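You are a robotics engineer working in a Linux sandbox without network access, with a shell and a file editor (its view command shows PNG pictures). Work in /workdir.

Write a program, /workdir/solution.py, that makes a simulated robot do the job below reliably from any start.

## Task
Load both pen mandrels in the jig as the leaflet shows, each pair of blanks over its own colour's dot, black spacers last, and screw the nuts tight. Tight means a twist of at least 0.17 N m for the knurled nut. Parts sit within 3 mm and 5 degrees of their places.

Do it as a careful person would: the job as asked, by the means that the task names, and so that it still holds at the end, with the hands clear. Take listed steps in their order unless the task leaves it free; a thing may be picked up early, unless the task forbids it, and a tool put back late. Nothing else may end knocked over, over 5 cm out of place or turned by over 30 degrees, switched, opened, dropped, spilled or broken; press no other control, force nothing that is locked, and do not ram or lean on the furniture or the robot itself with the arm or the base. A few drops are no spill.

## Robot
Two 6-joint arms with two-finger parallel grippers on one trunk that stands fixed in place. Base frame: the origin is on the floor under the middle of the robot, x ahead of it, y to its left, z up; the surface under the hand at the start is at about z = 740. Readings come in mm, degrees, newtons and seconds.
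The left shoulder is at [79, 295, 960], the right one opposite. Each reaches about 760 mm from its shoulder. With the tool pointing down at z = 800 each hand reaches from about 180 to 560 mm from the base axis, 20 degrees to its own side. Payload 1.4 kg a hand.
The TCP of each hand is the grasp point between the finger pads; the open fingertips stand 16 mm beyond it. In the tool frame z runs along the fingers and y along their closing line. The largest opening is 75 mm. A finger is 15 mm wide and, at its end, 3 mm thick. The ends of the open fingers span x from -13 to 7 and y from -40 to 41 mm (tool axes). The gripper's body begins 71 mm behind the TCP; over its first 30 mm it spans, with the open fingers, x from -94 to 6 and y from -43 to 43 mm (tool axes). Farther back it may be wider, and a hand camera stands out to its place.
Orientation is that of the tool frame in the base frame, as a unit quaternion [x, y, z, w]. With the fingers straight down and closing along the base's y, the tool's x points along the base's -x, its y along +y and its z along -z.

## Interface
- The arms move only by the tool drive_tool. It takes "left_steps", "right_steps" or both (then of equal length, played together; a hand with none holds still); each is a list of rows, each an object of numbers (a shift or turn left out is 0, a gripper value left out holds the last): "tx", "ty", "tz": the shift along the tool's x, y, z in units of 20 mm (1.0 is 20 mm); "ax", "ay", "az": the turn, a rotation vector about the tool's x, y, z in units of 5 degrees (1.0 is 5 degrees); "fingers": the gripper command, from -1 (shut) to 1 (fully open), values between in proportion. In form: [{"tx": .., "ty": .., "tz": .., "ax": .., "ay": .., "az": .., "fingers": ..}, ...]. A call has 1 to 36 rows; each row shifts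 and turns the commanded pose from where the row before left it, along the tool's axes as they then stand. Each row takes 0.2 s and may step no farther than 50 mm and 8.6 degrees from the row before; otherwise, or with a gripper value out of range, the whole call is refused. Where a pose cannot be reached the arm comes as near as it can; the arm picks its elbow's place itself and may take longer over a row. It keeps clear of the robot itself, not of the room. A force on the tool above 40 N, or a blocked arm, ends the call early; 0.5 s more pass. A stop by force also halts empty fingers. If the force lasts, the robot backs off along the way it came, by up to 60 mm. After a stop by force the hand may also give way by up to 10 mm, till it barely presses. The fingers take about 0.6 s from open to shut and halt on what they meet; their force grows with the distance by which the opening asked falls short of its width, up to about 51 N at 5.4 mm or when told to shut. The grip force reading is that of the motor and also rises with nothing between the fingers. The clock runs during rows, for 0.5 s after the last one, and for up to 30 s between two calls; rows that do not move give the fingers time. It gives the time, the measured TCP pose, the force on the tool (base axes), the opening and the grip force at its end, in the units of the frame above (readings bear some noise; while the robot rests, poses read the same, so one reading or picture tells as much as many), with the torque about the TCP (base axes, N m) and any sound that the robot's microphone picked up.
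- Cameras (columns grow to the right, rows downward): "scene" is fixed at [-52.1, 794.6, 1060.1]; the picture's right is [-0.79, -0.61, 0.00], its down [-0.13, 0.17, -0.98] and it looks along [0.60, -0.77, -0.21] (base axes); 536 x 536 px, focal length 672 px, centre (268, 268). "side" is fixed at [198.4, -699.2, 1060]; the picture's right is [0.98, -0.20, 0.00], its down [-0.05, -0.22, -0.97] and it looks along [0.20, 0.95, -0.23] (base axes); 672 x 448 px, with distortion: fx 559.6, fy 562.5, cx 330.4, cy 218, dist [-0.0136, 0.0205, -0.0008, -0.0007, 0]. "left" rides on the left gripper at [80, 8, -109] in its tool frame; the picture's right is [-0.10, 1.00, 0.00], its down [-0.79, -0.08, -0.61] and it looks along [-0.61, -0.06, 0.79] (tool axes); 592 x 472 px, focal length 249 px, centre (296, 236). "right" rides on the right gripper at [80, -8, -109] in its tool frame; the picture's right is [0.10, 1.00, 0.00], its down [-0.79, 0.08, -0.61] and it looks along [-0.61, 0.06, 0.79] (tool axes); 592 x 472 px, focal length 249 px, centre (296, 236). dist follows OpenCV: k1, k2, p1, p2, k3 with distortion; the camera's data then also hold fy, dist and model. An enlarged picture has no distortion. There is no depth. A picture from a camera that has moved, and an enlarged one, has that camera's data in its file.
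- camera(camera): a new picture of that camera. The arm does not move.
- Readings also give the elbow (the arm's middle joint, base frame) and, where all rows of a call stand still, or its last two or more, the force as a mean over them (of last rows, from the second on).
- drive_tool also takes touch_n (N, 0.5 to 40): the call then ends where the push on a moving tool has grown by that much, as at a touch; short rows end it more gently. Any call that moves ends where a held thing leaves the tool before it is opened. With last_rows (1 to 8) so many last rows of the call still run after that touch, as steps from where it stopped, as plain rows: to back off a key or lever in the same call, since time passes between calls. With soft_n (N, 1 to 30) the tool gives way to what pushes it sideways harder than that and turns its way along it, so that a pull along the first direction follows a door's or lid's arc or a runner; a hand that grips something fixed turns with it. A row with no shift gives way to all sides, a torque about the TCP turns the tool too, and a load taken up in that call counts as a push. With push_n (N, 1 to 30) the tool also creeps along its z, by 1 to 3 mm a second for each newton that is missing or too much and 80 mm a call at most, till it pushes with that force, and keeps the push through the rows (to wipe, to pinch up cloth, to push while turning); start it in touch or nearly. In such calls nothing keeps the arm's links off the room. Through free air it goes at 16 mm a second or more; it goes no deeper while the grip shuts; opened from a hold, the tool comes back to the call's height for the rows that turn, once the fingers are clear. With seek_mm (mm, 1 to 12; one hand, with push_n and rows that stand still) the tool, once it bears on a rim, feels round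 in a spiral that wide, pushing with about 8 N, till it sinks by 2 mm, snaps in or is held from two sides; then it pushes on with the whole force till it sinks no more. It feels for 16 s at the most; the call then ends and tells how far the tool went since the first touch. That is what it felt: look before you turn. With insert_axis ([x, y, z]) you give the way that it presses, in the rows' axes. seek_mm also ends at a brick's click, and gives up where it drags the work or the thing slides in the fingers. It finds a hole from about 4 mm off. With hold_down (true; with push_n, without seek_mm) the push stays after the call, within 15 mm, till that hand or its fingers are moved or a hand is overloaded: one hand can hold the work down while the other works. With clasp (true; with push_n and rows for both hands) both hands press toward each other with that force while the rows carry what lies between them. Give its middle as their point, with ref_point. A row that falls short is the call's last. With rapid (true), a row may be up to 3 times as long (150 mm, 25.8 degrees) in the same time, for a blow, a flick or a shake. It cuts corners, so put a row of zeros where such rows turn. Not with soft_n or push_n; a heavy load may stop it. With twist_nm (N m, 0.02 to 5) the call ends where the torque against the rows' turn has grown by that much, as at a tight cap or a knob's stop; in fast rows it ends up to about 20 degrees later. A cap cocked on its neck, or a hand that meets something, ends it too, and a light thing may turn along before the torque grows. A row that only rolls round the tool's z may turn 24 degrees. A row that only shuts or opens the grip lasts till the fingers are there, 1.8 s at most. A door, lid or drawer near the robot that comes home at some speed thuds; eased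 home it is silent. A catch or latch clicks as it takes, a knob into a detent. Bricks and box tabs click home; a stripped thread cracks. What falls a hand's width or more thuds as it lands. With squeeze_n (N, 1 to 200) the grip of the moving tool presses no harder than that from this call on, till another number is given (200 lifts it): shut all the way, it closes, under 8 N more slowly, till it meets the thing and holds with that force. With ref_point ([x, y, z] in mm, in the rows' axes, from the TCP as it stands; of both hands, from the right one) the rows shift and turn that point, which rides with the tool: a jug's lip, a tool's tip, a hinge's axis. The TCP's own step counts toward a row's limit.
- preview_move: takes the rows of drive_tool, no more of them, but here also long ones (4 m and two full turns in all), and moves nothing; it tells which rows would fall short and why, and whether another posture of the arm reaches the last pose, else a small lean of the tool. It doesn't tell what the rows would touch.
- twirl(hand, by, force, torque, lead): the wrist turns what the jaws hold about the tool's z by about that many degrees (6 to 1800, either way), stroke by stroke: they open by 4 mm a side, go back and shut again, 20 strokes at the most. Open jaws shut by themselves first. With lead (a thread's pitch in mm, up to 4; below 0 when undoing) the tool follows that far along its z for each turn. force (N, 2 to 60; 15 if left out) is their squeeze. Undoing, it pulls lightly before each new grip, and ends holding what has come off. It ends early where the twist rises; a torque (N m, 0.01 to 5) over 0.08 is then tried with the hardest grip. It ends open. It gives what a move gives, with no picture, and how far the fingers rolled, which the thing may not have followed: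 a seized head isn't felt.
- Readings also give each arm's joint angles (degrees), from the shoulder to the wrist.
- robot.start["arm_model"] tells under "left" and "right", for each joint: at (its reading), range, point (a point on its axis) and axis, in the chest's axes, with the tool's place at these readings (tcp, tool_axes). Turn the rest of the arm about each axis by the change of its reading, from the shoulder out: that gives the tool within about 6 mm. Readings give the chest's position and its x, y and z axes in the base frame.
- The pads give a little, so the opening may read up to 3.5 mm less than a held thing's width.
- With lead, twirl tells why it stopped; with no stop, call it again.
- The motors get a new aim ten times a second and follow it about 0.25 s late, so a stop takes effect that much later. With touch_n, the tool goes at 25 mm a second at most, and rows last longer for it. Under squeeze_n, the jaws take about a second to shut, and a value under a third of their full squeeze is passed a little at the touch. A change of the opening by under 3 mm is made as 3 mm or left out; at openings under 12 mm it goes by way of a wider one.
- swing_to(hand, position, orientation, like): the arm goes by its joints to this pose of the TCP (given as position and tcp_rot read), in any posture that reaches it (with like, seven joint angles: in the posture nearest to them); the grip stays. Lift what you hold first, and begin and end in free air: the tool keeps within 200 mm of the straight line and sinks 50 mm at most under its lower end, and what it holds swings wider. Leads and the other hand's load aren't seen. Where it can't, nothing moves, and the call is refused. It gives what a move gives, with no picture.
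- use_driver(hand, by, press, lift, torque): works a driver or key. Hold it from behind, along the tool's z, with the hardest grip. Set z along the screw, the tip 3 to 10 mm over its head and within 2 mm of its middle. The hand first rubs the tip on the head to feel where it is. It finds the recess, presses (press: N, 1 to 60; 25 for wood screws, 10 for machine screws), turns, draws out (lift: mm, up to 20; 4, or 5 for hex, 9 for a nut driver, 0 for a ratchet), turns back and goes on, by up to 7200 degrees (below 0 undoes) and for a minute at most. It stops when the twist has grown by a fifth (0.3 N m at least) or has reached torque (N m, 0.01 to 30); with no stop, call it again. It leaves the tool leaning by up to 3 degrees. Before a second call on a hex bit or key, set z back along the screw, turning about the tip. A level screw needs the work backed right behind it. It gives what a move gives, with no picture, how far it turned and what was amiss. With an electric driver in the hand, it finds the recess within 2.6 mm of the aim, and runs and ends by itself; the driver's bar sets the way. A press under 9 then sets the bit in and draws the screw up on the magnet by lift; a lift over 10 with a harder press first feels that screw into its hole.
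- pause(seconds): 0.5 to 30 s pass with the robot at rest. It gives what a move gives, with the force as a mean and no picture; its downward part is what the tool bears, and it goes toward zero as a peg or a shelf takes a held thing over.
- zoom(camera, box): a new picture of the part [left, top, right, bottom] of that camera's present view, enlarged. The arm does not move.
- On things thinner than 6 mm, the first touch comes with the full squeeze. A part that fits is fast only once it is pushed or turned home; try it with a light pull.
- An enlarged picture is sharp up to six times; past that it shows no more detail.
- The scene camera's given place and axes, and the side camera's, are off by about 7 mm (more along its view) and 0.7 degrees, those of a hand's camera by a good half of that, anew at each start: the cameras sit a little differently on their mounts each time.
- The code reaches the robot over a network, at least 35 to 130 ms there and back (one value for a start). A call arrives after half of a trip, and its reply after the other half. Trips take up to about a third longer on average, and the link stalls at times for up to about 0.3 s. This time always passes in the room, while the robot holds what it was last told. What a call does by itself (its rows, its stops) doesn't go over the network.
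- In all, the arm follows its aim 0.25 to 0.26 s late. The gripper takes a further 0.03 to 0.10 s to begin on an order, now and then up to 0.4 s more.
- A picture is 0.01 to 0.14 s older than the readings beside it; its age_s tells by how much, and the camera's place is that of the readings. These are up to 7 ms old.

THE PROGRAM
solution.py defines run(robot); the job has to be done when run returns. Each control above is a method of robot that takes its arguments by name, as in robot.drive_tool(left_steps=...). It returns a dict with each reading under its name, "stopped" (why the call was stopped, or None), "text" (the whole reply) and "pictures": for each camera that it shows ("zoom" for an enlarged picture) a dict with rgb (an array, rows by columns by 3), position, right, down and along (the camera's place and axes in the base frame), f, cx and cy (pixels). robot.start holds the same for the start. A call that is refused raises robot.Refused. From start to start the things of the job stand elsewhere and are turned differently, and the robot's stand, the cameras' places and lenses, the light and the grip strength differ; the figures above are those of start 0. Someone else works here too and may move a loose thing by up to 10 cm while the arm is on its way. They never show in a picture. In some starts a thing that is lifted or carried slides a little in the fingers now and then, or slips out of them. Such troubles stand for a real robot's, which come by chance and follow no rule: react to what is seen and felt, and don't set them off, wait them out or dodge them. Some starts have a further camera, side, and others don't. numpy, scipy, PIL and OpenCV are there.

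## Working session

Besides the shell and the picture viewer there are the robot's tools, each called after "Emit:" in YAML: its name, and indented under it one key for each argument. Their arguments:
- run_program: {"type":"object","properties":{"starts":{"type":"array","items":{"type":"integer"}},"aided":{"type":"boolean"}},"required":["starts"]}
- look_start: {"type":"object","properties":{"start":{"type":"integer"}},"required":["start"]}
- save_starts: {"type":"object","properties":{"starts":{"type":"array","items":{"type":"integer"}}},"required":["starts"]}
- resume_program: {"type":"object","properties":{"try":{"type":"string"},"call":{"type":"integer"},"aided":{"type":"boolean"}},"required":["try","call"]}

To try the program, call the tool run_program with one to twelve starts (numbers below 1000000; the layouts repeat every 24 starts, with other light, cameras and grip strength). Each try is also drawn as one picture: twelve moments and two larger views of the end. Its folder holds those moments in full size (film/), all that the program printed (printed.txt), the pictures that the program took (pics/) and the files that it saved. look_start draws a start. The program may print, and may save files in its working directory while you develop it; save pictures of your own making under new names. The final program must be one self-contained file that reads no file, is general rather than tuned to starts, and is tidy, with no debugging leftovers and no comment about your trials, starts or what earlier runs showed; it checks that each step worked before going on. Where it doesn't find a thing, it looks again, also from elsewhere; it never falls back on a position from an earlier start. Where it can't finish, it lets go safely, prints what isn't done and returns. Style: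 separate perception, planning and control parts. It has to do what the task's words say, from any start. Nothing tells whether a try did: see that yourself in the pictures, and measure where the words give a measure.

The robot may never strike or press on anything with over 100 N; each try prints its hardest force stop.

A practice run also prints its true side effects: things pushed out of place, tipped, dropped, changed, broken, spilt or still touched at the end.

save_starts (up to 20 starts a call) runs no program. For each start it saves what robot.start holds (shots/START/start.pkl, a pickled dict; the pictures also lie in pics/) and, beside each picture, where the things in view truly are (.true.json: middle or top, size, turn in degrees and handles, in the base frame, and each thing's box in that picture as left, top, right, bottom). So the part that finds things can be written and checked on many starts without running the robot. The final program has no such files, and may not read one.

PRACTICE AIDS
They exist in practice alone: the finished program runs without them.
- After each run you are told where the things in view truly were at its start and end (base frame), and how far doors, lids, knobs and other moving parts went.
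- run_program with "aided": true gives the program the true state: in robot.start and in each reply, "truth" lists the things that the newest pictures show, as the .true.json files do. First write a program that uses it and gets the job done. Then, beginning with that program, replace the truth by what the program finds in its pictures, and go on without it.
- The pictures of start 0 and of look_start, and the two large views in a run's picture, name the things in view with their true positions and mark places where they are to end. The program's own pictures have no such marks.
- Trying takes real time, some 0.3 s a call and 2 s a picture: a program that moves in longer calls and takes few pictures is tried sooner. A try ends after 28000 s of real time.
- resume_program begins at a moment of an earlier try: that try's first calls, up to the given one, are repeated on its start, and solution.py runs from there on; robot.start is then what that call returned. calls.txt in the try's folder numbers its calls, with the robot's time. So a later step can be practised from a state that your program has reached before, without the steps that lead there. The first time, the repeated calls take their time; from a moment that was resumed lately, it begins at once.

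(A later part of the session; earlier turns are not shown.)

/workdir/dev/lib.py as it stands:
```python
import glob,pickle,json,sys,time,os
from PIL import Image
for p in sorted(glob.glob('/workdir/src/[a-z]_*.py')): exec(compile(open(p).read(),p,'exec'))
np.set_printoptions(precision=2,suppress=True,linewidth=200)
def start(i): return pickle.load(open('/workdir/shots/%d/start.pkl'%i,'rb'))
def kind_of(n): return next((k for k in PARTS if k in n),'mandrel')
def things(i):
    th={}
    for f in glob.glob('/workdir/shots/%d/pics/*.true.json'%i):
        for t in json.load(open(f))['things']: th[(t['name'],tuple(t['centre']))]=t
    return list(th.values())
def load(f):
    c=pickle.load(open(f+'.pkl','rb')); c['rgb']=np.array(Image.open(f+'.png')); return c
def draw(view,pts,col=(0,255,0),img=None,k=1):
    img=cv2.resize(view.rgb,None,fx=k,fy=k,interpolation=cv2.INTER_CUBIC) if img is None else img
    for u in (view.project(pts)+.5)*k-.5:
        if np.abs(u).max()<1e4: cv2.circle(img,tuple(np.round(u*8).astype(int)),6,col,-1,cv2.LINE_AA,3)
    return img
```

```bash
cd /workdir; cat src/g_skills.py
```

```text
# ======================================================================================
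# Skills
# ======================================================================================

USUAL_SQUEEZE, FULL_SQUEEZE = 22, 200
SQUEEZE = {"mandrel": FULL_SQUEEZE, "nut": 30}
SNUG, TIGHT = 0.13, 0.28                                 # N m; the job asks for 0.17 at least
NUT_GAP = 46.0
READY = 7.0                                              # over the tip, which a held part then leaves in sight


def tip_of(stack, bare=MANDREL - 40):
    """A mandrel with the piece to aim by: its tip, or the spacer right under it."""
    if stack.needs == "nut":
        low = stack.filled - HEIGHTS["spacer"]
        return replace(stack.bodies[0], feature=partial(raised_contour, kind="spacer", low=low), pivot=low + 8)
    return replace(stack.bodies[0], feature=partial(tip_contour, bare=max(bare, stack.filled + 2)), pivot=MANDREL - 6)


class Worker:
    """What one arm can do with the parts."""

    def __init__(self, arm, world):
        self.arm, self.world = arm, world

    # ---- Looking

    def look(self, body, radius, turning=(0, 0, 0), farther=0.03, least=0.55, held=False):
        """A close look at a body that lies within radius mm of where it is thought to be."""
        arm = self.arm
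        view = arm.close_view(contour(body, arm.frame.eye)[0], radius)
        screens = [other for other in self.world.of_kind("mandrel", *PARTS) if level_distance(other.at, body.at) > 14
                   and level_distance(other.at, view.eye) < level_distance(body.at, view.eye)]
        for screen in screens + [arm.held] if arm.load and not held else screens:
            for hull in hulls_of(screen):
                view.hide(hull)
        found = locate(body, view, radius, turning, farther, 1.5 * (held and body.height > 30))
        if found.score < least:
            raise Unseen(f"the {body.kind} is not seen where it should be")
        return Fix(found, unit(found.middle - view.eye), 1.0 if body.kind in PARTS or body.feature else 2.0, view)

    def holds(self):
        load = self.arm.load
        return load is not None and width_of(load) - 4 < self.arm.gap < width_of(load, 45 * (load.kind in BLANKS)) + 2.5

    def find_load(self, turning):
        """Look for the held thing where it was, then where it may have slid or swung to."""
        held, pads = self.arm.held, self.arm.pose[:3, 1]
        axis, clear = held.axes[:, 2], 0.48 if held.kind == "steel" else 0.58
        fixes = [self.look(held, 6, turning * axis, farther=0.0, least=0.0, held=True)]
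        for slid, swing in product((10, 35, 60) if held.kind == "mandrel" else (5,), (0, 18)):
            if fixes[-1].body.score > clear:
                break
            rough = self.look(held.moved(-slid * axis), 15, swing * pads, least=0.0, held=True).body
            fixes.append(self.look(rough, 4, swing / 4 * pads, farther=0.0, least=0.0, held=True))
            fixes[-1].body.score -= 0.08 * bool(swing)
        fix = max(fixes, key=lambda each: each.body.score)
        if fix.body.score < clear - 0.15:
            raise Unseen(f"the {held.kind} is not seen in the hand")
        if fix.body.axes[:, 2] @ axis < 0.998:
            return fix.body
        expected = held.moved(axis * ((fix.body.middle - held.middle) @ axis))
        found = combined([Fix(expected, fix.sight, 0.5), replace(fix, along=1.0)], 0.5)
        return found.moved(np.cross(fix.sight, np.cross(fix.body.middle - found.middle, fix.sight)))

    def look_at_load(self, turning=0.0):
        """Correct where the held thing sits between the fingers."""
        arm = self.arm
        if not self.holds():
            raise Trouble(f"the {arm.load.kind} is not in the hand")
        found = self.find_load(turning)
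        print("   load", (found.at - arm.held.at).round(1), turn_of(found.axes @ arm.held.axes.T).round(1), "%.2f" % found.score)
        arm.load = found.posed(np.linalg.inv(arm.pose) @ found.pose)

    def lift(self, body, grip, height, turning=0.0):
        """Raise a thing just gripped; if it has slid in the fingers, set it back."""
        arm = self.arm
        self.world.bodies.remove(body)
        arm.straight(shifted(arm.pose, height * UP))
        self.look_at_load(turning)
        if arm.load.local(grip.pinch)[2] > (grip.height + 15 if body.kind == "mandrel" else body.height + 1.5):
            arm.straight(shifted(arm.pose, min(body.at[2] - arm.held.at[2], 0) * UP), step=7)
            arm.open(arm.gap + 2 * JAW_ROOM)
            self.world.bodies.append(body)
            arm.back_off()
            raise Retry(f"the {body.kind} slid in the fingers")

    def holding(self, pose):
        """The tool's pose that puts the held thing at this one."""
        return pose @ np.linalg.inv(self.arm.load.pose)

    # ---- Taking

    def close_on(self, body, grip):
        """Shut the fingers, which pull the body into line with their pads."""
        arm = self.arm
        arm.shut(SQUEEZE.get(body.kind, USUAL_SQUEEZE))
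        if not width_of(body) - 4 < arm.gap < width_of(body, 45 * bool(grip.askew)) + 2.5:
            raise Trouble(f"the fingers did not close on the {body.kind} as they should")
        load = body.posed(np.linalg.inv(arm.pose) @ body.pose)
        pinch = load.point([0, 0, grip.height])
        axes = turned(np.degrees(np.cross(load.axes[:, 2], unit(load.axes[:, 2] * [1, 0, 1])))) @ load.axes
        askew = wrap(bearing(axes[1]), 90) * (body.kind in BLANKS and not grip.askew)
        arm.load = replace(load, at=pinch * [1, 0, 1] - grip.height * axes[:, 2], axes=axes @ yawed(askew))

    def take_mandrel(self, mandrel, grip, azimuth):
        arm, tool = self.arm, grip.tool(azimuth)
        arm.open(30)
        arm.travel(arm.reach(shifted(mandrel.pose @ tool, -STAND_OFF * forward(mandrel.pose @ tool))))
        fixes = [self.look(collar_of(mandrel), 12, 6 * UP)]
        arm.straight(fixes[0].body.pose @ tool)
        found = combined(fixes + [self.look(fixes[0].body, 5, 3 * UP)])
        arm.settle(found.pose @ tool, 1.0, 2.5)
        self.close_on(found, grip)
        arm.load.feature, arm.load.pivot = shank_contour, 45.0
        self.lift(mandrel, grip, SHANK + 22)

    def take_part(self, part, grip, azimuth):
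        arm, tool, hover = self.arm, grip.tool(azimuth), hover_height(part, grip) * UP
        turning = 4 * UP * (part.kind in BLANKS)
        arm.open(width_of(part, grip.askew) + 2 * JAW_ROOM)
        arm.travel(arm.reach(shifted(part.pose @ tool, hover)))
        fixes = [self.look(part, 9, turning)]
        found = combined([Fix(part, UP, 0.0), *fixes], 3.0)
        arm.settle(shifted(found.pose @ tool, hover), 2.0, 6.0, 2.0)
        arm.straight(arm.above(found.pose @ tool, 5), step=7)
        for _ in range(3):
            with suppress(Trouble):                      # from this low, a neighbour may hide it
                fixes.append(self.look(found, 5, farther=0.0, least=0.45))
                found = combined(fixes)
            ready = arm.above(found.pose @ tool, 5)
            if np.hypot(*arm.miss(ready)[:2]) < 1.5:
                break
            arm.settle(ready, 1.1, 2.5, 1.5)
        arm.nod(0.5 - arm.miss(found.pose @ tool)[2])
        print("   pick", arm.miss(found.pose @ tool)[:3])
        self.close_on(found, grip)
        self.lift(part, grip, hover[2] + 10, 45 * bool(grip.askew))

    # ---- Fitting

    def upright_at(self, place, azimuth):
        """The pose of the held thing, upright at a place, with the fingers pointing along azimuth."""
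        own = np.linalg.inv(self.arm.load.pose)
        return pose_of(place, yawed(azimuth - bearing(forward(own))))

    def bring(self, pose, step=6.0):
        """Move the held thing straight to a pose; returns how far above it the thing stays."""
        self.arm.straight(self.holding(pose), step=step)
        return self.arm.held.at[2] - pose[2, 3]

    def retreat(self):
        self.arm.straight(shifted(self.arm.pose, -STAND_OFF * forward(self.arm.pose)))

    def let_go(self):
        self.arm.open(width_of(self.arm.load) + 2 * JAW_ROOM + 2)
        self.retreat()

    def put_down(self, spot, grip, azimuth):
        arm, hover = self.arm, (hover_height(self.arm.load, grip) + 5) * UP
        arm.travel(arm.reach(shifted(self.holding(self.upright_at(spot, azimuth)), hover)))
        with suppress(Unseen):                           # the table stops it in any case
            self.look_at_load()
        goal = self.holding(self.upright_at(spot, azimuth))
        arm.straight(arm.above(goal, 6), step=7)
        arm.nod(3 - arm.miss(goal)[2])
        part = replace(arm.held, at=arm.held.at * [1, 1, 0] + TABLE * UP, axes=yawed(arm.held.yaw))
        arm.open(width_of(part, grip.askew) + 2 * JAW_ROOM)
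        arm.straight(shifted(arm.pose, hover), step=7)
        self.look(part, 6, 4 * UP * (part.kind in BLANKS))
        self.world.bodies.append(part)

    def enter(self, mouth):
        """Feel the held mandrel's taper into a hole."""
        arm = self.arm
        arm.travel(arm.reach(self.holding(shifted(mouth, 14 * UP))))
        self.look_at_load()
        for offset in feeling_round(2.5):
            arm.settle(self.holding(shifted(mouth, offset + 3 * UP)), 0.8, 3.0, point=arm.load.at)
            if self.bring(shifted(mouth, offset - 22 * UP)) < 6.5:
                return
            self.bring(shifted(mouth, offset + 4 * UP))
        raise Trouble("the mandrel does not enter its hole")

    def put_back(self, body, grip, azimuth):
        """Return the held thing to where it was taken from."""
        if body.kind != "mandrel":
            return self.put_down(body.at, grip, azimuth)
        seat = self.upright_at(body.at, azimuth)
        self.enter(shifted(seat, SHANK * UP))
        self.bring(shifted(seat, -2 * UP))
        self.world.bodies.append(body)
        self.let_go()

    def find_socket(self, stack, tool):
        """Place a socket by looking past the held mandrel on both sides."""
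        socket, ahead, fixes = Body("socket", stack.socket, self.world.jig.axes), forward(tool), []
        for side in (45, -45):
            self.arm.travel(self.arm.reach(shifted(tool, side * np.cross(UP, ahead) - 70 * ahead)))
            fixes.append(self.look(socket, 9))
        return combined(fixes)

    def insert_mandrel(self, stack, azimuth):
        arm, jig = self.arm, self.world.jig
        axes = self.upright_at(stack.socket, azimuth)[:3, :3]
        axes = yawed(wrap(jig.yaw - bearing(axes[:, 0]), 60)) @ axes
        over = self.holding(pose_of(stack.socket + 18 * UP, axes))
        socket = self.find_socket(stack, over)
        self.enter(pose_of(socket.at, axes))
        depth = SHANK + SOCKET_DEPTH
        for twist in (0, 5, -5, 10, -10, 18, -18, 0):
            left = self.bring(pose_of(socket.at - (depth + 4) * UP, yawed(twist) @ axes))
            if left < 7.5:
                break
        self.let_go()
        mandrel = Body("mandrel", socket.at - depth * UP, jig.axes)
        stack.bodies.append(mandrel)
        self.world.bodies.append(mandrel)
        found = self.look(collar_of(mandrel, SOCKET_DEPTH + 2), 14, 30 * UP).body
        if found.at[2] - mandrel.at[2] > 5:
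            stack.bodies.clear()
            mandrel.at, mandrel.axes = mandrel.at + SOCKET_DEPTH * UP, found.axes
            raise Retry("the mandrel stands too high in its socket")

    def aim_at_tip(self, stack, azimuth, offset, fixes):
        """Hold the part over the rod, from where a nod puts it on the tip."""
        arm = self.arm
        for attempt in range(8):
            tip = combined(fixes)
            ready = arm.above(self.holding(self.upright_at(tip.top + offset, azimuth)), READY)
            miss = arm.miss(ready, arm.load.at)
            if attempt == 0:
                arm.straight(ready)
                self.look_at_load()
            elif np.hypot(*miss[:2]) < 0.7 + 0.05 * attempt and abs(miss[2]) < 2.5:
                break
            else:
                arm.settle(ready, 0.55, 2.0, 2.0, point=arm.load.at, tries=8)
            fixes.append(self.look(tip, 5, least=0.25))
        stack.shift(tip.top - stack.bodies[0].top)

    def engage(self, stack, azimuth):
        """Put the held part's bore over the rod's tip; a part that meets the tip slides ahead on it."""
        arm = self.arm
        arm.travel(arm.reach(self.holding(self.upright_at(stack.bodies[0].top + 26 * UP, azimuth))))
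        for ahead in (-0.4, -1.5, -0.4, -3.0, 1.5):
            fixes = [self.look(tip_of(stack), 8, least=0.25)]
            self.aim_at_tip(stack, azimuth, ahead * heading(azimuth), fixes)
            top = stack.bodies[0].top
            arm.nod(arm.held.at[2] - top[2] + 9)
            print("   engage", ahead, arm.held.at - top, np.array([(f.body.top - top) @ f.sight for f in fixes]).round(1))
            if top[2] - arm.held.at[2] > 4.5 and level_distance(top, arm.held.at) < 5:
                return
            arm.nod(-16)
        raise Trouble(f"the {arm.load.kind} does not go onto the rod")

    def see_seated(self, stack, part):
        """Enter a part in its stack once it is seen to sit there."""
        arm, pose = self.arm, self.arm.pose
        for aside in (0, 25, -25):
            with suppress(Trouble):
                if aside:
                    arm.travel(arm.reach(shifted(pose, aside * pose[:3, 1] - 15 * forward(pose))))
                found = self.look(part, 7, 45 * UP * (part.kind in BLANKS), least=0.42).body
                print("   seated %.2f" % found.score, found.at - part.at, "yaw %.0f" % wrap(found.yaw - self.world.jig.yaw, 90))
                if abs(found.at[2] - part.at[2]) < 5:
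                    stack.bodies.append(part)
                    return self.world.bodies.append(part)
        raise Unseen(f"the {part.kind} is not seen on the rod")

    def thread_part(self, stack, azimuth):
        """Lead the held part down the rod as far as the hand can go, and let it slide home."""
        arm = self.arm
        self.engage(stack, azimuth)
        top, seat = stack.bodies[0].top, stack.seat(arm.load)
        start, part = self.holding(self.upright_at(top, azimuth)), arm.load.posed(self.upright_at(seat, azimuth))
        depth = free_depth(arm, start, top[2] - seat[2] - 2, self.world)
        arm.straight(shifted(start, -min(depth, part.height + THREAD + 4) * UP))
        apart = 0.0
        with suppress(Unseen):
            apart = level_distance(self.look(tip_of(stack, MANDREL), 12, least=0.4).body.top, arm.held.top)
        print("   apart %.1f" % apart)
        if apart > 6.5:
            arm.straight(shifted(start, 2 * READY * UP))
            raise Trouble(f"the {part.kind} went past the rod")
        with suppress(Stopped):
            arm.straight(shifted(start, -depth * UP))
        print("   lowered", "%.0f of %.0f" % (depth, top[2] - seat[2]), arm.miss(shifted(start, -depth * UP))[:3].round(1))
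        self.let_go()
        self.see_seated(stack, part)

    # ---- The nut

    def start_nut(self, stack, azimuth):
        """Slide the nut down to where the thread takes it, and give it its first turn."""
        arm = self.arm
        self.engage(stack, azimuth)
        seat = stack.bodies[0].point([0, 0, NUT_START])
        nut, start = arm.load.posed(self.upright_at(seat, azimuth)), self.holding(self.upright_at(seat - UP, azimuth))
        with suppress(Stopped):
            arm.nod(arm.held.at[2] - seat[2] + 3)
            arm.swing(start, seat, 0, max(free_turn(arm, start, seat, self.world.solids(stack.bodies)), -90), twist_nm=SNUG)
        arm.open(NUT_GAP)
        arm.swing(start, seat, -arm.miss(start)[5], 0, 8)
        self.retreat()
        self.see_seated(stack, nut)

    def wrench(self, start, centre):
        """Turn a snug nut in small steps; returns the greatest twist that two readings agreed on."""
        arm = self.arm
        arm.swing(start, centre, 0, -6, 3)
        idle = max(0.02, arm.twist)
        arm.shut(FULL_SQUEEZE)
        twists, gaps = [0.0], []
        for angle in np.arange(-6, -50, -2.0):
            arm.swing(start, centre, angle, angle - 2)
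            twists.append(arm.twist - idle)
            gaps.append(arm.gap)
            if twists[-1] > TIGHT:
                arm.send([{}])
                twists[-1] = min(twists[-1], arm.twist - idle + 0.03)
            if twists[-1] > TIGHT or arm.gap < 2 * PARTS["nut"][0] - 4:
                break
        print("   wrench idle %.2f" % idle, np.array(twists), np.array(gaps))
        return max(twists)

    def line_up(self, stack, tool, look):
        """Put the open fingers round the nut; returns the tool's pose."""
        arm, nut = self.arm, stack.bodies[-1]
        if look:
            arm.resync()
            with suppress(Unseen):
                stack.shift((self.look(nut, 4, farther=0.0, least=0.35).body.at - nut.at) * [0.5, 0.5, 1])
        arm.settle(nut.pose @ tool, 1.8, 3.0, 2.0, tries=5)
        return nut.pose @ tool

    def screw_down(self, stack, grip, azimuth):
        """Turn the nut stroke by stroke till it is snug, then wrench it tight."""
        arm, nut, tool = self.arm, stack.bodies[-1], grip.tool(azimuth)
        nut.axes = np.eye(3)
        arm.open(NUT_GAP)
        arm.travel(arm.reach(shifted(nut.pose @ tool, -STAND_OFF * forward(tool))))
        stack.shift(self.look(nut, 8, least=0.35).body.at - nut.at)
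        arm.straight(nut.pose @ tool)
        sweep = free_turn(arm, nut.pose @ tool, nut.at, self.world.solids(stack.bodies))
        twist = 0.0
        for stroke in range(12 + int(8 * 360 / max(-sweep, 30))):
            start = self.line_up(stack, tool, twist > SNUG or stroke % 3 == 0)
            try:
                if twist >= SNUG:
                    twist = self.wrench(start, nut.at)
                else:
                    arm.shut(USUAL_SQUEEZE)
                    arm.swing(start, nut.at, 0, sweep, twist_nm=SNUG)
            except Stopped:
                twist = SNUG
            angle = -arm.miss(start)[5]
            print("   stroke", stroke, "%.0f" % angle, arm.gap, "%.2f" % twist, "over spacer %.1f" % (nut.at[2] - stack.bodies[-2].top[2]))
            nut.at = nut.at + angle / 360 * PITCH * UP
            arm.open(NUT_GAP)
            arm.swing(start, nut.at, angle, 0, 8)
            if twist > TIGHT:
                stack.tight = True
                return self.retreat()
        raise Trouble("the nut does not get tight")
```

```bash
cd /workdir; cat src/h_job.py src/c_calibration.py
```

```text
# ======================================================================================
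# The job
# ======================================================================================

class Job:
    MOST_SETBACKS = 20

    def __init__(self, robot):
        self.world = World()
        self.arms = [Arm(robot, side, self.world) for side in ("left", "right")]
        self.survey = Survey(self.arms, self.world)
        self.worker, self.transfer = None, None          # these stay set while a step is unfinished

    def call_up(self, arm):
        self.survey.take_turn(arm)
        self.worker = Worker(arm, self.world)
        return self.worker

    def take(self, transfer):
        worker, body = self.call_up(transfer.arm), transfer.body
        try:
            (worker.take_mandrel if body.kind == "mandrel" else worker.take_part)(body, transfer.grip, transfer.taking)
        except Trouble as trouble:
            self.world.mishaps.append((transfer.arm.chain, body.pose @ transfer.grip.tool(transfer.taking)))
            if body in self.world.loose(*PARTS) and not isinstance(trouble, (Retry, Barred)):
                self.world.bodies.remove(body)
            raise

    def deliver(self, transfer):
        worker, goal, grip = self.worker, transfer.goal, transfer.grip
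        if isinstance(goal, Body):
            return worker.put_down(goal.at, grip, goal.yaw + transfer.leaving + grip.askew)
        fit_in = {"mandrel": worker.insert_mandrel, "nut": worker.start_nut}.get(transfer.body.kind, worker.thread_part)
        for attempts_left in (2, 1, 0):
            try:
                return fit_in(goal, self.world.jig.yaw + transfer.leaving)
            except Trouble as trouble:
                if not (attempts_left and worker.holds()):
                    entry = pose_of(goal.entry(transfer.body), self.world.jig.axes)
                    self.world.mishaps.append((transfer.arm.chain, entry @ grip.tool(transfer.leaving)))
                    raise
                print(f"Trying again: {trouble}.")
                worker.arm.back_off()

    def recover(self):
        """Get the hand empty and into the open after a setback."""
        arm, transfer = self.worker.arm, self.transfer
        if self.worker.holds():
            arm.back_off()
            self.worker.put_back(transfer.body, transfer.grip, transfer.body.yaw + transfer.taking + transfer.grip.askew)
        else:
            arm.open(min(arm.gap + 2 * JAW_ROOM, FULL_GAP))
            arm.back_off()

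    def step(self):
        """Do the next thing that is left to do."""
        loose_nuts = [stack for stack in self.world.stacks if stack.needs is None and not stack.tight]
        if self.worker:
            self.recover()
        elif self.world.missing():
            self.survey.review(self.transfer.body.at)
        elif loose_nuts:
            arm, grip, azimuth = best_wrench(self.arms, self.world, loose_nuts[0])
            self.call_up(arm).screw_down(loose_nuts[0], grip, azimuth)
        else:
            transfer = next_transfer(self.arms, self.world)
            if transfer is None:
                raise Hopeless("no hand can get at the next part")
            self.transfer = transfer
            self.take(transfer)
            self.deliver(transfer)
        self.worker = None

    def work(self):
        self.survey.run()
        setbacks = 0
        while self.worker or not all(stack.tight for stack in self.world.stacks):
            try:
                self.step()
            except Trouble as trouble:
                print(f"Setback: {trouble}.")
                setbacks += 1
                if setbacks > self.MOST_SETBACKS:
                    raise Hopeless("there were too many setbacks") from trouble

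    def finish(self):
        """Leave the hands empty and clear, and tell what is left undone."""
        for _ in range(2):
            with suppress(Trouble):
                if self.worker:
                    self.recover()
                self.worker = None
        for arm in self.arms:
            with suppress(Trouble):
                arm.park()
        for stack in self.world.stacks:
            if stack.needs:
                print(f"The {stack.colour} side still lacks: {', '.join(ORDER[len(stack.bodies):])}.")
            elif not stack.tight:
                print(f"The nut on the {stack.colour} side is not tight.")


def run(robot):
    job = Job(robot)
    try:
        job.work()
        print("Both mandrels are loaded and their nuts are tight.")
    except (Hopeless, Trouble) as reason:
        print(f"The job is not done: {reason}.")
    job.finish()

# ======================================================================================
# Calibration: where the arms truly are, from what their cameras see
# ======================================================================================

JOINTS = [0, 1, 3, 4, 5, 6]
LINK_MASSES = np.array([0.0, 1.3, 1.0, 0.4, 0.4, 0.7])
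TURN_WEIGHT = np.array([1, 1, 1, 3.5, 3.5, 3.5])        # weighs mm against degrees
FINGERTIP = np.array([5.0, 39.0, 14.0])                 # as the camera sees it, in the open hand

# An arm's errors: joint offsets, sag per N m, gear play, the pose of its foot and of its camera.
OFFSET, SAG, PLAY, FOOT, MOUNT = (slice(6 * k, 6 * k + 6) for k in range(5))
USUAL_ERRORS = np.array([0, 0, 0, 0, 0, 0,
                         0, 0.04, 0, 0.28, 0.6, 0,
                         -0.15, -0.04, 0, -0.03, -0.07, -0.05,
                         0, 0, 0, 0, -0.8, 0,
                         0, 0, 0, 0, 0, 0])
ERROR_SPREAD = np.array([0.8, 0.8, 1, 3, 2.5, 3.5,
                         0.001, 0.03, 0.12, 0.3, 0.5, 0.1,
                         0.02, 0.03, 0.03, 0.04, 0.04, 0.04,
                         3, 3, 5, 0.4, 0.6, 0.3,
                         3.5, 3.5, 3.5, 0.3, 0.3, 0.3])


class Chain:
    """An arm's kinematics, as its motors read it and as it truly stands."""

    def __init__(self, start, side):
        model = start["arm_model"][side]
        chest = pose_of(start["chest position"], np.transpose(start["chest axes"]))
        self.zero, limits, points, hinges = (np.array(model[key], float)[JOINTS]
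                                             for key in ("at", "range", "point", "axis"))
        self.limits = limits + [4, -4]
        self.limits[2, 0] = 24                           # keeps the elbow bent
        self.points, self.hinges = carried(chest, points), unit(hinges @ chest[:3, :3].T)
        self.tool = chest @ pose_of(model["tcp"], turned(turn_of(np.transpose(model["tool_axes"]))))
        self.lens = View(start["pictures"][side])
        self.read_mount = np.linalg.inv(self.tool) @ self.lens.pose
        self.twists = np.zeros((6, 4, 4))
        self.twists[:, :3, :3] = np.cross(np.eye(3), self.hinges[:, None])
        self.twists[:, :3, 3] = np.cross(self.points, self.hinges)
        p = self.points
        self.mass_points = np.array([p[0], (p[1] + p[2]) / 2, (p[2] + p[3]) / 2, p[4], p[5],
                                     carried(self.tool, np.array([[-35.0, 0, -100]]))[0]])
        self.errors = USUAL_ERRORS.copy()

    def read_links(self, joints):
        """How each link has moved from where the arm's model gives it."""
        angle = np.radians(joints - self.zero)[..., None, None]
        links = np.eye(4) + np.sin(angle) * self.twists + (1 - np.cos(angle)) * (self.twists @ self.twists)
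        for i in range(1, 6):
            links[..., i, :, :] = links[..., i - 1, :, :] @ links[..., i, :, :]
        return links

    @staticmethod
    def riding(links, points, weight=1.0):
        """One point on each link, or with weight 0 one direction."""
        return (links[..., :3, :3] @ points[..., None])[..., 0] + weight * links[..., :3, 3]

    def loads(self, joints):
        """The torque of the arm's weight on each joint."""
        links = self.read_links(joints)
        outward = np.triu(np.ones((6, 6))) * LINK_MASSES
        moments = (outward @ self.riding(links, self.mass_points)
                   - outward.sum(1)[:, None] * self.riding(links, self.points))
        return (np.cross(moments, -9.81e-3 * UP) * self.riding(links, self.hinges, 0)).sum(-1)

    def links(self, joints, play=0.0, errors=None):
        errors = self.errors if errors is None else errors
        true = joints + errors[..., OFFSET] + errors[..., SAG] * self.loads(joints) + errors[..., PLAY] * play
        lean = turned(errors[..., FOOT][..., 3:])
        foot = pose_of(errors[..., FOOT][..., :3] + self.points[0] - lean @ self.points[0], lean)
        return foot[..., None, :, :] @ self.read_links(true)

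    def read_pose(self, joints):
        return self.read_links(joints)[..., 5, :, :] @ self.tool

    def pose(self, joints, play=0.0, errors=None):
        return self.links(joints, play, errors)[..., 5, :, :] @ self.tool

    def mount(self, errors=None):
        shift, turn = np.split((self.errors if errors is None else errors)[..., MOUNT], 2, -1)
        return self.read_mount @ pose_of(shift, turned(turn))

    def jacobian(self, links, point=(0, 0, 0)):
        """Shift of a point of the tool, and its turn, for a degree of each joint."""
        hinges = self.riding(links, self.hinges, 0)
        arms = carried(links[..., 5, :, :] @ self.tool, np.array([point], float)) - self.riding(links, self.points)
        return np.swapaxes(np.concatenate([np.radians(np.cross(hinges, arms)), hinges], -1), -1, -2)

    def solve(self, goals, near=None, rounds=14):
        """Joint readings that put the true tool at the goals, and which of them get there."""
        joints = np.zeros(goals.shape[:-2] + (6,)) + (self.guess(goals) if near is None else near)
        for _ in range(rounds):
            links = self.links(joints)
            miss = difference(goals, links[..., 5, :, :] @ self.tool) * TURN_WEIGHT
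            if np.abs(miss).max() < 0.01:
                break
            slope = self.jacobian(links) * TURN_WEIGHT[:, None]
            across = np.swapaxes(slope, -1, -2)
            step = np.linalg.solve(across @ slope + 0.01 * np.eye(6), across @ miss[..., None])[..., 0]
            step /= np.maximum(1, np.abs(step).max(-1, keepdims=True) / 25)
            joints = np.clip(joints + step, *self.limits.T)
        return joints, np.abs(miss).max(-1) < 0.2

    def guess(self, goals):
        wrists = carried(goals, np.array([[-43.0, 0, -165]]))[..., 0, :]
        swing = wrap(bearing(wrists - self.points[0]) - bearing(self.points[3] - self.points[0]))
        joints = np.zeros(swing.shape + (6,)) + [0, 25, 95, 20, 90, 0]
        joints[..., 0] = self.zero[0] + swing * self.hinges[0, 2]
        return joints

    def joints_at(self, pose, joints, trust):
        """Joint readings, made finer by a read pose whose six figures are good to trust."""
        slope = self.jacobian(self.read_links(joints)) / np.c_[trust]
        miss = difference(pose, self.read_pose(joints)) / trust
        return joints + np.linalg.solve(slope.T @ slope + np.eye(6) / 0.1 ** 2, slope.T @ miss)


@dataclass(eq=False)
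class Shot:
    """A wide view from a hand, with the parts found in it as (kind, pixel, score, yaw)."""
    chain: Chain
    joints: np.ndarray
    play: np.ndarray
    view: View
    sightings: list

    def place_camera(self):
        self.view.pose = self.chain.pose(self.joints, self.play) @ self.chain.mount()

    def part(self, index):
        kind, pixel, score, yaw = self.sightings[index]
        half = PARTS[kind][1] / 2
        return Body(kind, self.view.at_height(pixel, TABLE + half) - half * UP, yawed(yaw), score)


def align(shot, known):
    """Turn a shot's camera so that the parts it sees fall on those known before."""
    seen = [shot.part(i) for i in range(len(shot.sightings))]
    if not seen or not known:
        return
    rays, goals = (unit(np.array([part.middle for part in parts]) - shot.view.eye) for parts in (seen, known))
    alike = np.array([[a.kind == b.kind for b in known] for a in seen])
    turns = np.stack(np.meshgrid(*[np.arange(-10.0, 10.1)] * 3), -1).reshape(-1, 3)
    apart = 2 - 2 * (rays @ np.swapaxes(turned(turns), 1, 2)) @ goals.T
    merit = (alike * np.exp(-apart / np.radians(1.6) ** 2)).max(2).sum(1) - (turns ** 2).sum(1) / 150
    if merit.max() > 1.8:
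        shot.view.pose = pose_of(shot.view.eye, turned(turns[merit.argmax()]) @ shot.view.axes)


def gather(shots, tolerance):
    """Group the sightings by the part that they show: (part, [(shot, index), ...])."""
    groups = []
    for shot in shots:
        for index in range(len(shot.sightings)):
            part = shot.part(index)
            apart = [level_distance(part.at, other.at) if other.kind == part.kind and members[-1][0] is not shot
                     else np.inf for other, members in groups]
            if min(apart, default=np.inf) < tolerance:
                other, members = groups[int(np.argmin(apart))]
                members.append((shot, index))
                other.at = other.at + (part.at - other.at) / len(members)
                other.score += part.score
            else:
                groups.append((part, [(shot, index)]))
    return groups


def adjust(chains, shots, groups, fingertips):
    """Fit the arms' errors to the sightings; returns the median miss in pixels."""
    groups = [group for group in groups if len(group[1]) > 1]
    seen = [(shots.index(shot), k, *shot.sightings[i][1]) for k, (_, members) in enumerate(groups)
            for shot, i in members]
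    seen = np.array(seen).reshape(-1, 4)
    which, mark = seen[:, :2].astype(int).T
    size = len(USUAL_ERRORS)
    middles = [part.middle for part, _ in groups]
    usual = np.concatenate([USUAL_ERRORS] * len(chains) + middles)
    spread = np.concatenate([ERROR_SPREAD] * len(chains) + [[50, 50, 0.2]] * len(groups))
    values = np.concatenate([chain.errors for chain in chains] + middles)

    def pixels(cameras, points, view):
        local = ((points - cameras[..., :3, 3])[..., None, :] @ cameras[..., :3, :3])[..., 0, :]
        return view.centre + view.focal * local[..., :2] / local[..., 2:]

    def misses(trials):
        points, found = trials[:, size * len(chains):].reshape(len(trials), -1, 3), []
        for k, chain in enumerate(chains):
            own = [i for i, shot in enumerate(shots) if shot.chain is chain]
            if not own:
                continue
            errors, view, rows = trials[:, None, size * k:size * (k + 1)], shots[own[0]].view, np.isin(which, own)
            joints, play = np.array([shots[i].joints for i in own]), np.array([shots[i].play for i in own])
            cameras = (chain.pose(joints, play, errors) @ chain.mount(errors))[:, np.searchsorted(own, which[rows])]
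            found.append(pixels(cameras, points[:, mark[rows]], view) - seen[rows, 2:])
            if fingertips.get(chain) is not None:
                found.append(pixels(chain.mount(errors), FINGERTIP * [[1, -1, 1], [1, 1, 1]], view)
                             - fingertips[chain])
        return np.concatenate(found, 1)

    miss = np.zeros((0, 2))
    for scale in (40, 20, 8, 4, 2, 2):
        trials = misses(values + np.vstack([np.zeros(len(values)), np.diag(spread * 1e-3)]))
        miss, slope = trials[0], (trials[1:] - trials[0]).reshape(len(values), -1) * 1e3
        trust = np.repeat(1 / (1 + (miss ** 2).sum(1) / scale ** 2), 2)
        values = values - spread * np.linalg.solve((slope * trust) @ slope.T + np.eye(len(values)),
                                                   (slope * trust) @ miss.ravel() + (values - usual) / spread)
    for k, chain in enumerate(chains):
        chain.errors = values[size * k:size * (k + 1)]
    for shot in shots:
        shot.place_camera()
    return float(np.median(np.linalg.norm(miss, axis=1))) if len(miss) else np.inf
```

```bash
cd /workdir; cat dev/x_full.py dev/hooks.py dev/dry.py dev/sub.py dev/build.py dev/det.sh dev/dryall.sh; ls dev; ls runs | tail -20
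```

```text
VERBOSE[0]=0
_print=print
def print(*a,**k):
    with open('detail.txt','a') as f: _print(*a,file=f,**k)
    if not str(a[0]).startswith('  '): _print(*a,**k)
_take,_screw,_step,_review=Job.take,Worker.screw_down,Job.step,Survey.review
def take(s,T):
    r=T.arm.robot; print('  >',T.body.kind,T.body.at[:2].round(),T.arm.side[0],'tilt',T.grip.tilt,'lean',T.grip.lean,'askew',T.grip.askew,'az',T.taking,T.leaving,'cost %.1f'%T.cost,T.goal.at[:2] if isinstance(T.goal,Body) else T.goal.colour,'call',r.n,'see',SEEN[0],'t %.0f'%r.t); _take(s,T)
def screw_down(s,*a):
    r=s.arm.robot; print('  > screw',s.arm.side[0],a[1].tilt,a[2],'call',r.n,'see',SEEN[0],'t %.0f'%r.t); _screw(s,*a)
SETB=[0]
def step(s):
    try: _step(s)
    except (Trouble,Hopeless):
        SETB[0]+=1; r=s.arms[0].robot; print('   !%d'%SETB[0],' '.join(f.name for f in traceback.extract_tb(__import__('sys').exc_info()[2])[2:]),'call',r.n,'see',SEEN[0],'gap',[a.gap for a in s.arms]); snap(r,'setback%d'%SETB[0]); raise
def review(s,*a):
    try: _review(s,*a)
    finally:
        print('   review',len(s.shots),[(b.kind,b.at[:2].round()) for b in s.world.loose(*PARTS)]); dump(s.shots,'review%d.pkl'%SETB[0])
Job.take,Worker.screw_down,Job.step,Survey.review=take,screw_down,step,review
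_run=run
def run(robot):
    robot=Counter(robot); J=[]; init=Job.__init__; t=time.time()
    def keep(s,*a): J.append(s); init(s,*a)
    Job.__init__=keep
    try: _run(robot)
    except Exception: print(traceback.format_exc()[-900:])
    snap(robot,'end')
    dump(J[0],'job.pkl'); dump([l for l in LOG if l[0]!='see'],'log.pkl')
    for l in LOG:
        if l[0]=='see': l[4].rgb=np.ascontiguousarray(l[4].rgb)
    dump([l for l in LOG if l[0]=='see'],'sees.pkl')
    print('calls',robot.n,'t %.0f'%robot.t,'real %.0f'%(time.time()-t),[len(s.bodies) for s in J[0].world.stacks],[s.tight for s in J[0].world.stacks])
import pickle, os, time, io, glob, traceback, json
from PIL import Image
np.set_printoptions(precision=2,suppress=True,linewidth=200)
class Counter:
    def __init__(s,robot): s.__dict__.update(robot=robot,n=0,start=robot.start,Refused=robot.Refused,t=robot.start['time_s'],truth=robot.start.get('truth'),last=robot.start)
    def __getattr__(s,k):
        f=getattr(s.robot,k)
        def g(*a,**kw):
            s.n+=1; r=f(*a,**kw); s.t=r.get('time_s',s.t)
            if 'left_position' in r:
                s.last=r; h='left' if 'left_steps' in kw or kw.get('hand')=='left' else 'right'; rows=kw.get(h+'_steps',())
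                if k!='camera': open('readings.txt','a').write('%d %.1f %s %s n%d %s p%s F%s T%s gap %.1f g %.0f %s %s\n'%(s.n,s.t,k[:5],h[0],len(rows),{a:b for a,b in kw.items() if a in('rapid','twist_nm','squeeze_n','touch_n','soft_n','push_n')} or '',np.round(r[h+'_position'],1),np.round(r[h+'_wrist_force'],0),np.round(r[h+'_torque'],2),r[h+'_finger_gap'],r[h+'_gripper_force'],r.get('stopped') or '',{a:b for a,b in r.items() if not a.startswith(('left','right','chest')) and a not in('text','pictures','time_s','stopped','truth')} or ''))
            if any('out of reach' in q for q in r) or 'short' in r.get('text',''): open('readings.txt','a').write('TEXT '+r['text'][:900].replace('\n',' | ')+'\n')
            if r.get('truth'): s.truth=r['truth']
            return r
        return g
NAMES=('Fix','Body','View','Shot','Chain','World','Arm','Survey','Job','Transfer','Grip','Stack','Worker','Lookout')
class P(pickle.Pickler):
    def persistent_id(s,o):
        if type(o).__name__=='Counter': return 'robot'
        if type(o).__name__=='function' and o.__name__ in globals(): return o.__name__
        if isinstance(o,type) and o.__name__ in NAMES : return o.__name__
    def reducer_override(s,o):
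        if type(o).__name__ in NAMES and not isinstance(o,type):
            import copyreg
            d={k:v for k,v in o.__dict__.items() if k!='edges'}
            if 'rgb' in d: d['rgb']=cv2.imencode('.png',d['rgb'])[1].tobytes()
            return copyreg._reconstructor,(type(o),object,None),d
        return NotImplemented
def dump(o,name):
    with open(name,'wb') as f: P(f).dump(o)
def undump(name,robot=None):
    class U(pickle.Unpickler):
        def persistent_load(s,k): return robot if k=='robot' else globals()[k]
    def setstate(s,d):
        s.__dict__.update(d)
        if isinstance(s.rgb,bytes): s.rgb=cv2.imdecode(np.frombuffer(s.rgb,np.uint8),-1)
    View.__setstate__=setstate
    return U(open(name,'rb')).load()
VERBOSE=[1]; LOG=[]; SEEN=[0]
def _wrap():
    global locate
    g,t,l=Arm.glide,Arm.tap,locate
    def glide(s,way,*a,**k):
        b=s.joints; g(s,way,*a,**k); LOG.append(('glide',s.side,b,np.array(way),s.aim,s.joints,s.chain.loads(s.joints),s.load.kind if s.load else None,s.bias(s.joints)))
    def tap(s,w):
        b=s.joints; st=s.stiction.copy(); t(s,w); LOG.append(('tap',s.side,b,w,st,s.joints,s.chain.loads(b),s.load.kind if s.load else None,s.bias(s.joints)))
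    def loc(body,view,*a,**k):
        f=l(body,view,*a,**k)
        if os.getcwd().count('/runs/') or os.path.exists('pics'):
            img=view.rgb.copy()
            for u in view.project(contour(f,view.eye,3)[0]):
                if np.abs(u).max()<1e4: cv2.circle(img,tuple(np.round(u*8).astype(int)),6,(0,255,0),-1,cv2.LINE_AA,3)
            img=np.ascontiguousarray(img[::-1,::-1]); cv2.putText(img,'%s %.2f'%(f.kind,f.score),(5,460),0,.7,(255,0,0),2)
            if VERBOSE[0]: print('  see',SEEN[0]+1,f.kind,f.middle-body.middle,turn_of(f.axes@body.axes.T).round(1),'%.2f'%f.score)
            SEEN[0]+=1; Image.fromarray(img).save('see_%03d.jpg'%SEEN[0],quality=88); v=copy(view); v.forget(); LOG.append(('see',SEEN[0],body,f,v,a,k))
        return f
    Arm.glide,Arm.tap,locate=glide,tap,loc
_wrap()
def snap(robot,name,cam='scene',box=None):
    p=(robot.zoom(camera=cam,box=box)['pictures']['zoom'] if box else robot.camera(camera=cam)['pictures'][cam]); Image.fromarray(np.asarray(p['rgb'])).save(name+'.png')
def resumed(robot,path):
    """state saved by an earlier try"""
    robot=Counter(robot); return robot,undump('/workdir/runs/'+path,robot)
def draw(view,pts,col=(0,255,0),img=None,k=1):
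    img=cv2.resize(view.rgb,None,fx=k,fy=k,interpolation=cv2.INTER_CUBIC) if img is None else img
    for u in (view.project(pts)+.5)*k-.5:
        if np.abs(u).max()<1e4: cv2.circle(img,tuple(np.round(u*8).astype(int)),6,col,-1,cv2.LINE_AA,3)
    return img
"""kinematic dry run of the whole job"""
exec(open('/workdir/dev/ev_plan.py').read().split("if __name__")[0])
import traceback
_print=print
def print(*a,**k):
    if not str(a[0]).startswith('  '): _print('    ',*a,**k)
MIN=[]
def glide(s,way,rest=2,**o):
    way=np.array(way); 
    if not o.get('twist_nm') is None:
        s.turns+=abs(difference(s.chain.pose(way[-1]),s.pose)[5])
    s.joints=way[-1]+RNG.normal(0,.08,6); s.t+=.2*(len(way)+rest)+.6; s.n+=1
    if o.get('twist_nm') and s.turns>2100: s.turns=0; raise Stopped('twist')
def tap(s,w): s.joints=s.joints+w; s.t+=1.4; s.n+=1
def aopen(s,gap=75): s.load=None; s._gap=gap; s.n+=1; s.t+=1
def ashut(s,f): s._gap=s.width; s.n+=1; s.t+=1.5
Arm.glide,Arm.tap,Arm.open,Arm.shut,Arm.resync=glide,tap,aopen,ashut,lambda s:None
Arm.gap=property(lambda s:s._gap); Arm._gap=75; Arm.t=Arm.n=Arm.turns=0; Arm.width=25
_close=Worker.close_on
def close_on(s,b,g): s.arm.width=width_of(b); _close(s,b,g)
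def look(s,body,*a,**k):
    s.arm.n+=1; p=contour(body,s.arm.frame.eye)[0]
    if s.arm.frame.shows(p).mean()<.6: print('out of view',body.kind,body.pivot,'%.2f'%s.arm.frame.shows(p).mean(),traceback.extract_stack()[-2].name)
    return Fix(replace(body,score=.9),unit(body.middle-s.arm.frame.eye),1.0,None)
_bring=Worker.bring
Worker.close_on,Worker.look,Worker.wrench=close_on,look,lambda s,*a:.3
def srun(s):
    for a in s.arms: a.rise()
def review(s,*a): raise SystemExit('review')
Survey.run=srun
def step(s):
  try: _step(s)
  except Trouble:
    print(''.join(l for l in traceback.format_exc().splitlines(True) if ' in ' in l and 'File' in l)[-420:].replace('  File "/workdir/src/','').replace('\n',' ')); s.bad=True
    raise
_step=Job.step; Job.step=step; Survey.review=lambda s,*a:None
if __name__=='__main__':
  for st in map(int,sys.argv[1:]) if sys.argv[1:] else range(24):
    RNG=np.random.default_rng(st); t=time.time(); J=Job(Fake(start(st))); W=world_of(st); J.world.__dict__.update(W.__dict__); J.MOST_SETBACKS=3
    try: J.work(); J.finish()
    except Hopeless as e: print('FAILED',e)
    _print(st,[len(s.bodies) for s in J.world.stacks],[s.tight for s in J.world.stacks],'calls',sum(a.n for a in J.arms),'t %.0f'%sum(a.t for a in J.arms),'%.0fs'%(time.time()-t),flush=True)
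import glob
def sub(key,a,b,n=1):
    path=glob.glob('/workdir/src/%s_*.py'%key)[0] if len(key)==1 else key
    s=open(path).read(); assert a in s,(path,a); open(path,'w').write(s.replace(a,b,n))
def between(key,a,b,new):
    path=glob.glob('/workdir/src/%s_*.py'%key)[0] if len(key)==1 else key
    s=open(path).read(); i=s.index(a); j=s.index(b,i) if b else len(s); open(path,'w').write(s[:i]+new+s[j:])
import sys,glob
parts=sorted(glob.glob('/workdir/src/[a-z]_*.py'))
s='\n'.join(open(p).read().rstrip('\n')+'\n' for p in parts)
for extra in sys.argv[1:]:
    s+='\n\n'+open('/workdir/dev/%s.py'%extra).read()
open('/workdir/solution.py','w').write(s)
compile(s,'solution.py','exec'); print(len(s.splitlines()),'lines')
#!/bin/bash
grep -v '^ *\(File\|~\|\^\|raise\|<run\|self\.\|fix =\|found =\|return\|arm\.\|$\)' /workdir/runs/$1/detail.txt | sed 's/  */ /g; s/ lean 0.0 askew 0.0//; s/\[ /[/g; s/ \]/]/g' | cut -c1-150
#!/bin/bash
cd /workdir; (timeout 570 python3 dev/dry.py 0 1 2 3 4 5 6 7 8 9 10 11 > /tmp/d1.txt 2>&1 & timeout 570 python3 dev/dry.py 12 13 14 15 16 17 18 19 20 21 22 23 > /tmp/d2.txt 2>&1; wait); cat /tmp/d1.txt /tmp/d2.txt | sed 's/\[8, 8\] \[True, True\]/ok/' | cut -c1-250 | awk '/ ok /{printf "%s(%s) ",$1,$6;next}{print}'
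base.py
build.py
det.sh
dry.py
dryall.sh
ds.py
ev_blank.py
ev_cases.py
ev_collar.py
ev_det.py
ev_floor.py
ev_fric.py
ev_hand.py
ev_lean.py
ev_loc.py
ev_map.py
ev_part.py
ev_plan.py
ev_play.py
ev_route.py
ev_see.py
ev_shape.py
ev_stray.py
ev_survey.py
ev_tap.py
ev_tip.py
ev_tip2.py
ev_why.py
hooks.py
kin.py
last.sh
lib.py
mont.py
per.py
pnp.pkl
routes.pkl
sh_survey.py
sub.py
x_full.py
x_hand.py
x_m1.py
x_m2.py
x_n1.py
x_play.py
x_pulse.py
x_settle.py
x_survey.py
x_sync.py
034_start0
034_start1
034_start2
034_start3
035_start1
035_start2
035_start3
035_start5
036_start10
036_start11
036_start12
036_start13
036_start14
036_start15
036_start16
036_start4
036_start6
036_start7
036_start8
036_start9
```

```bash
cd /workdir; cat dev/ev_tap.py; grep -il "thud\|sound\|heard" runs/036_*/readings.txt; grep -ih "thud\|sound\|heard" runs/036_*/readings.txt | cut -c1-220 | head -30
```

```text
import sys
exec(open('/workdir/dev/lib.py').read()); _l=locate; exec(open('/workdir/dev/hooks.py').read())
R=[]
for d in sorted(sum([glob.glob('/workdir/runs/%s_start*'%r) for r in sys.argv[1:]],[])):
    try: L=undump(d+'/log.pkl'); J=undump(d+'/job.pkl')
    except Exception as e: print(d,e); continue
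    ch={a.side:a.chain for a in J.arms}
    for l in L:
        if l[0]=='tap':
            c=ch[l[1]]; S=c.jacobian(c.read_links(l[2]))[:3]; got=l[5]-l[2]
            R.append((l[2][2],l[2][3],np.linalg.norm(S@l[3]),np.linalg.norm(S@(got-l[3])),np.abs(got-l[3]).max(),l[4].max(),np.abs(l[3][1:3]).max()))
R=np.array(R); print(len(R))
for lo,hi in zip((0,35,45,55,65,80,100,120,135),(35,45,55,65,80,100,120,135,180)):
    r=R[(R[:,0]>=lo)&(R[:,0]<hi)]
    if len(r): print(lo,hi,len(r),'want',np.median(r[:,2]).round(1),'err mm',np.percentile(r[:,3],[50,90,99,100]),'deg',np.percentile(r[:,4],[50,90,99,100]))
b=R[R[:,3]>7]; print(b[np.argsort(b[:,0])][::2])
runs/036_start14/readings.txt
runs/036_start16/readings.txt
233 445.6 drive l n35  p[ 498.3  110.9 1085.7] F[-3.  2. -2.] T[ 0.03  0.03 -0.02] gap 0.0 g 45 stopped in row 29 (left hand): the held thing left the tool; the commanded pose is now the measured one {'heard': 'thud', 's
154 304.7 drive l n11  p[522.5  30.9 947. ] F[-6. -0.  1.] T[-0.2   0.31  0.09] gap 5.9 g 52  {'heard': 'thud'}
```

```bash
cd /workdir; for s in 7 9 10 16 14; do echo "== $s"; dev/det.sh 036_start$s | grep -v "stroke\|engage\|apart\|lowered\|seated\|pick" | head -16; done
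```

```text
== 7
 > mandrel [419. 209.] l tilt 62 az 180.0 300.0 cost 5.6 yellow call 95 see 0 t 227
 load [-1.6 0. -1.2] [0.6 1.7 -0.] 0.85
 load [0.4 -1. 0.4] [-1.2 -0.7 0.] 0.79
 > mandrel [490. 213.] l tilt 62 az 180.0 300.0 cost 5.5 purple call 131 see 7 t 294
 load [-0.2 -0.2 1.] [0.6 0.8 -0.] 0.75
Trying again: the mandrel is not seen in the hand.
 load [-11.3 -8.7 -3.3] [1.4 -0.7 -0.] 0.44
 !1 deliver insert_mandrel look call 251 see 41 gap [19.7, 75.0]
Setback: the mandrel is not seen where it should be.
 > steel [557. -220.] r tilt 45 az 10.0 40.0 cost 4.9 purple call 254 see 41 t 455
 load [-0.2 0.4 -0.2] [0. -0.1 -0.] 0.60
Trying again: the mandrel is not seen where it should be.
Trying again: the mandrel is not seen where it should be.
Setback: the mandrel is not seen where it should be.
 load [0.1 -0. -0.] [-0. 0. 0.] 0.63
 > steel [275. -72.] l tilt 45 az 300.0 320.0 cost 4.9 purple call 297 see 51 t 530
== 9
 > mandrel [480. 208.] l tilt 62 az 340.0 340.0 cost 5.4 purple call 73 see 0 t 162
 load [-29.2 9.9 -43.] [9.2 24.1 -0.3] 0.48
 !1 take take take_mandrel lift open send call 99 see 15 gap [16.5, 75.0]
Setback: the left arm was stopped: out of reach.
 > mandrel [548. 209.] l tilt 62 az 10.0 310.0 cost 5.5 purple call 102 see 15 t 202
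 !2 take take take_mandrel look call 106 see 16 gap [28.4, 75.0]
Setback: the mandrel is not seen where it should be.
 > mandrel [548. 209.] l tilt 57 az 320.0 320.0 cost 6.2 purple call 109 see 16 t 214
 !3 take take take_mandrel straight glide glide drive send call 115 see 17 gap [30.6, 75.0]
Setback: the left arm was stopped: stopped in row 9 (left hand): the force on the tool passed its limit at 43 N (the readings are from after the stop)
 > mandrel [548. 209.] l tilt 62 az 40.0 340.0 cost 6.6 purple call 118 see 17 t 232
 !4 take take take_mandrel travel follow glide glide drive send call 122 see 17 gap [29.6, 75.0]
Setback: the left arm was stopped: stopped in row 15 (left hand): the force on the tool passed its limit at 42 N (the readings are from after the stop
 > mandrel [548. 209.] l tilt 57 az 280.0 340.0 cost 7.2 purple call 125 see 17 t 244
 load [-0.6 0.9 0.5] [0.2 -0.1 -0.1] 0.63
 load [-0.7 0.2 -0.2] [0.3 0.8 -0.1] 0.64
== 10
 > spacer [638. 72.] l tilt 39 lean 0 askew 0.0 az 300.0 330.0 cost 10.7 [390. 40.] call 73 see 0 t 176
 load [0.5 -0.8 -0.5] [-0.1 0. -0.1] 0.76
 load [0.2 -0.1 -0.2] [-0.1 0. -0.] 0.75
 > mandrel [539. 317.] l tilt 62 az 350.0 350.0 cost 5.2 purple call 128 see 7 t 273
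 load [0.8 0.3 1.3] [0.1 -0.2 -0.] 0.81
Trying again: the mandrel is not seen in the hand.
Trying again: the mandrel is not seen in the hand.
 !1 deliver insert_mandrel enter look_at_load find_load call 207 see 55 gap [3.7, 75.0]
Setback: the mandrel is not seen in the hand.
 load [8.7 -5.7 -49.2] [-3.7 -1. -0.1] 0.44
 > mandrel [539. 317.] l tilt 62 az 20.0 320.0 cost 5.5 purple call 244 see 68 t 402
 !2 take take take_mandrel look call 248 see 69 gap [29.4, 75.0]
Setback: the mandrel is not seen where it should be.
 > mandrel [539. 317.] l tilt 62 az 350.0 350.0 cost 5.8 yellow call 251 see 69 t 414
 !3 take take take_mandrel look call 255 see 70 gap [29.4, 75.0]
Setback: the mandrel is not seen where it should be.
== 16
 > spacer [535. 220.] l tilt 39 lean -10 askew 0.0 az 300.0 340.0 cost 15.9 [410. 180.] call 72 see 0 t 170
 load [1.6 -0.6 -0.1] [2.4 -4.1 -1.] 0.67
 load [0.6 -0.3 -0.2] [-0.1 -0.1 0.1] 0.80
 > mandrel [528. 362.] l tilt 62 az 180.0 0.0 cost 5.2 purple call 101 see 10 t 222
 load [1.5 0. 0.6] [0. -0.1 0.1] 0.88
 load [1. -0.2 -0.3] [0. 0.1 0.] 0.80
 > mandrel [595. 364.] l tilt 62 az 200.0 320.0 cost 5.5 yellow call 134 see 17 t 272
 load [0.8 0.1 1.2] [-0.1 0.2 0.1] 0.85
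Trying again: the mandrel is not seen in the hand.
Trying again: the mandrel is not seen in the hand.
 !1 deliver insert_mandrel enter look_at_load find_load call 211 see 65 gap [5.9, 74.9]
Setback: the mandrel is not seen in the hand.
 !2 recover put_back enter look_at_load find_load call 228 see 78 gap [5.9, 74.9]
Setback: the mandrel is not seen in the hand.
 !3 recover put_back enter look_at_load find_load call 245 see 91 gap [5.5, 74.9]
Setback: the mandrel is not seen in the hand.
== 14
 > mandrel [523. 298.] l tilt 62 az 170.0 350.0 cost 5.2 purple call 74 see 0 t 172
 load [2.3 -0.4 1.3] [0.1 -0.1 -0.] 0.81
 load [1.8 -0.2 -2.4] [0. -0.3 -0.] 0.75
 > mandrel [590. 297.] l tilt 62 az 190.0 310.0 cost 5.7 yellow call 111 see 7 t 248
 load [0.9 0.2 0.4] [0.2 -0.1 -0.] 0.73
 load [0.1 0. -0.2] [0.4 0.3 0.] 0.80
 > steel [461. -171.] r tilt 45 az 20.0 30.0 cost 5.1 yellow call 140 see 14 t 293
 load [0.4 -0. -0.7] [0. -0. 0.1] 0.69
 load [0.2 0.1 -0.1] [-0. 0.1 0.] 0.66
 > steel [434. 91.] l tilt 39 az 260.0 330.0 cost 7.2 purple call 205 see 27 t 394
 load [-0.1 -0.1 -0.4] [0.1 -0.2 0.] 0.69
Setback: the left arm was stopped: stopped in row 29 (left hand): the held thing left the tool; the commanded pose is now the measured one.
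 review 6 [('yellow', array([423., 165.])), ('nut', array([424., 18.])), ('brass', array([431., 126.])), ('spacer', array([434., 240.])), ('spacer', a
 > steel [391. 61.] r tilt 39 lean 0 askew 0.0 az 110.0 30.0 cost 4.9 [390. -100.] call 257 see 32 t 492
 !2 take take take_part look call 262 see 33 gap [12.1, 24.5]
Setback: the steel is not seen where it should be.
```

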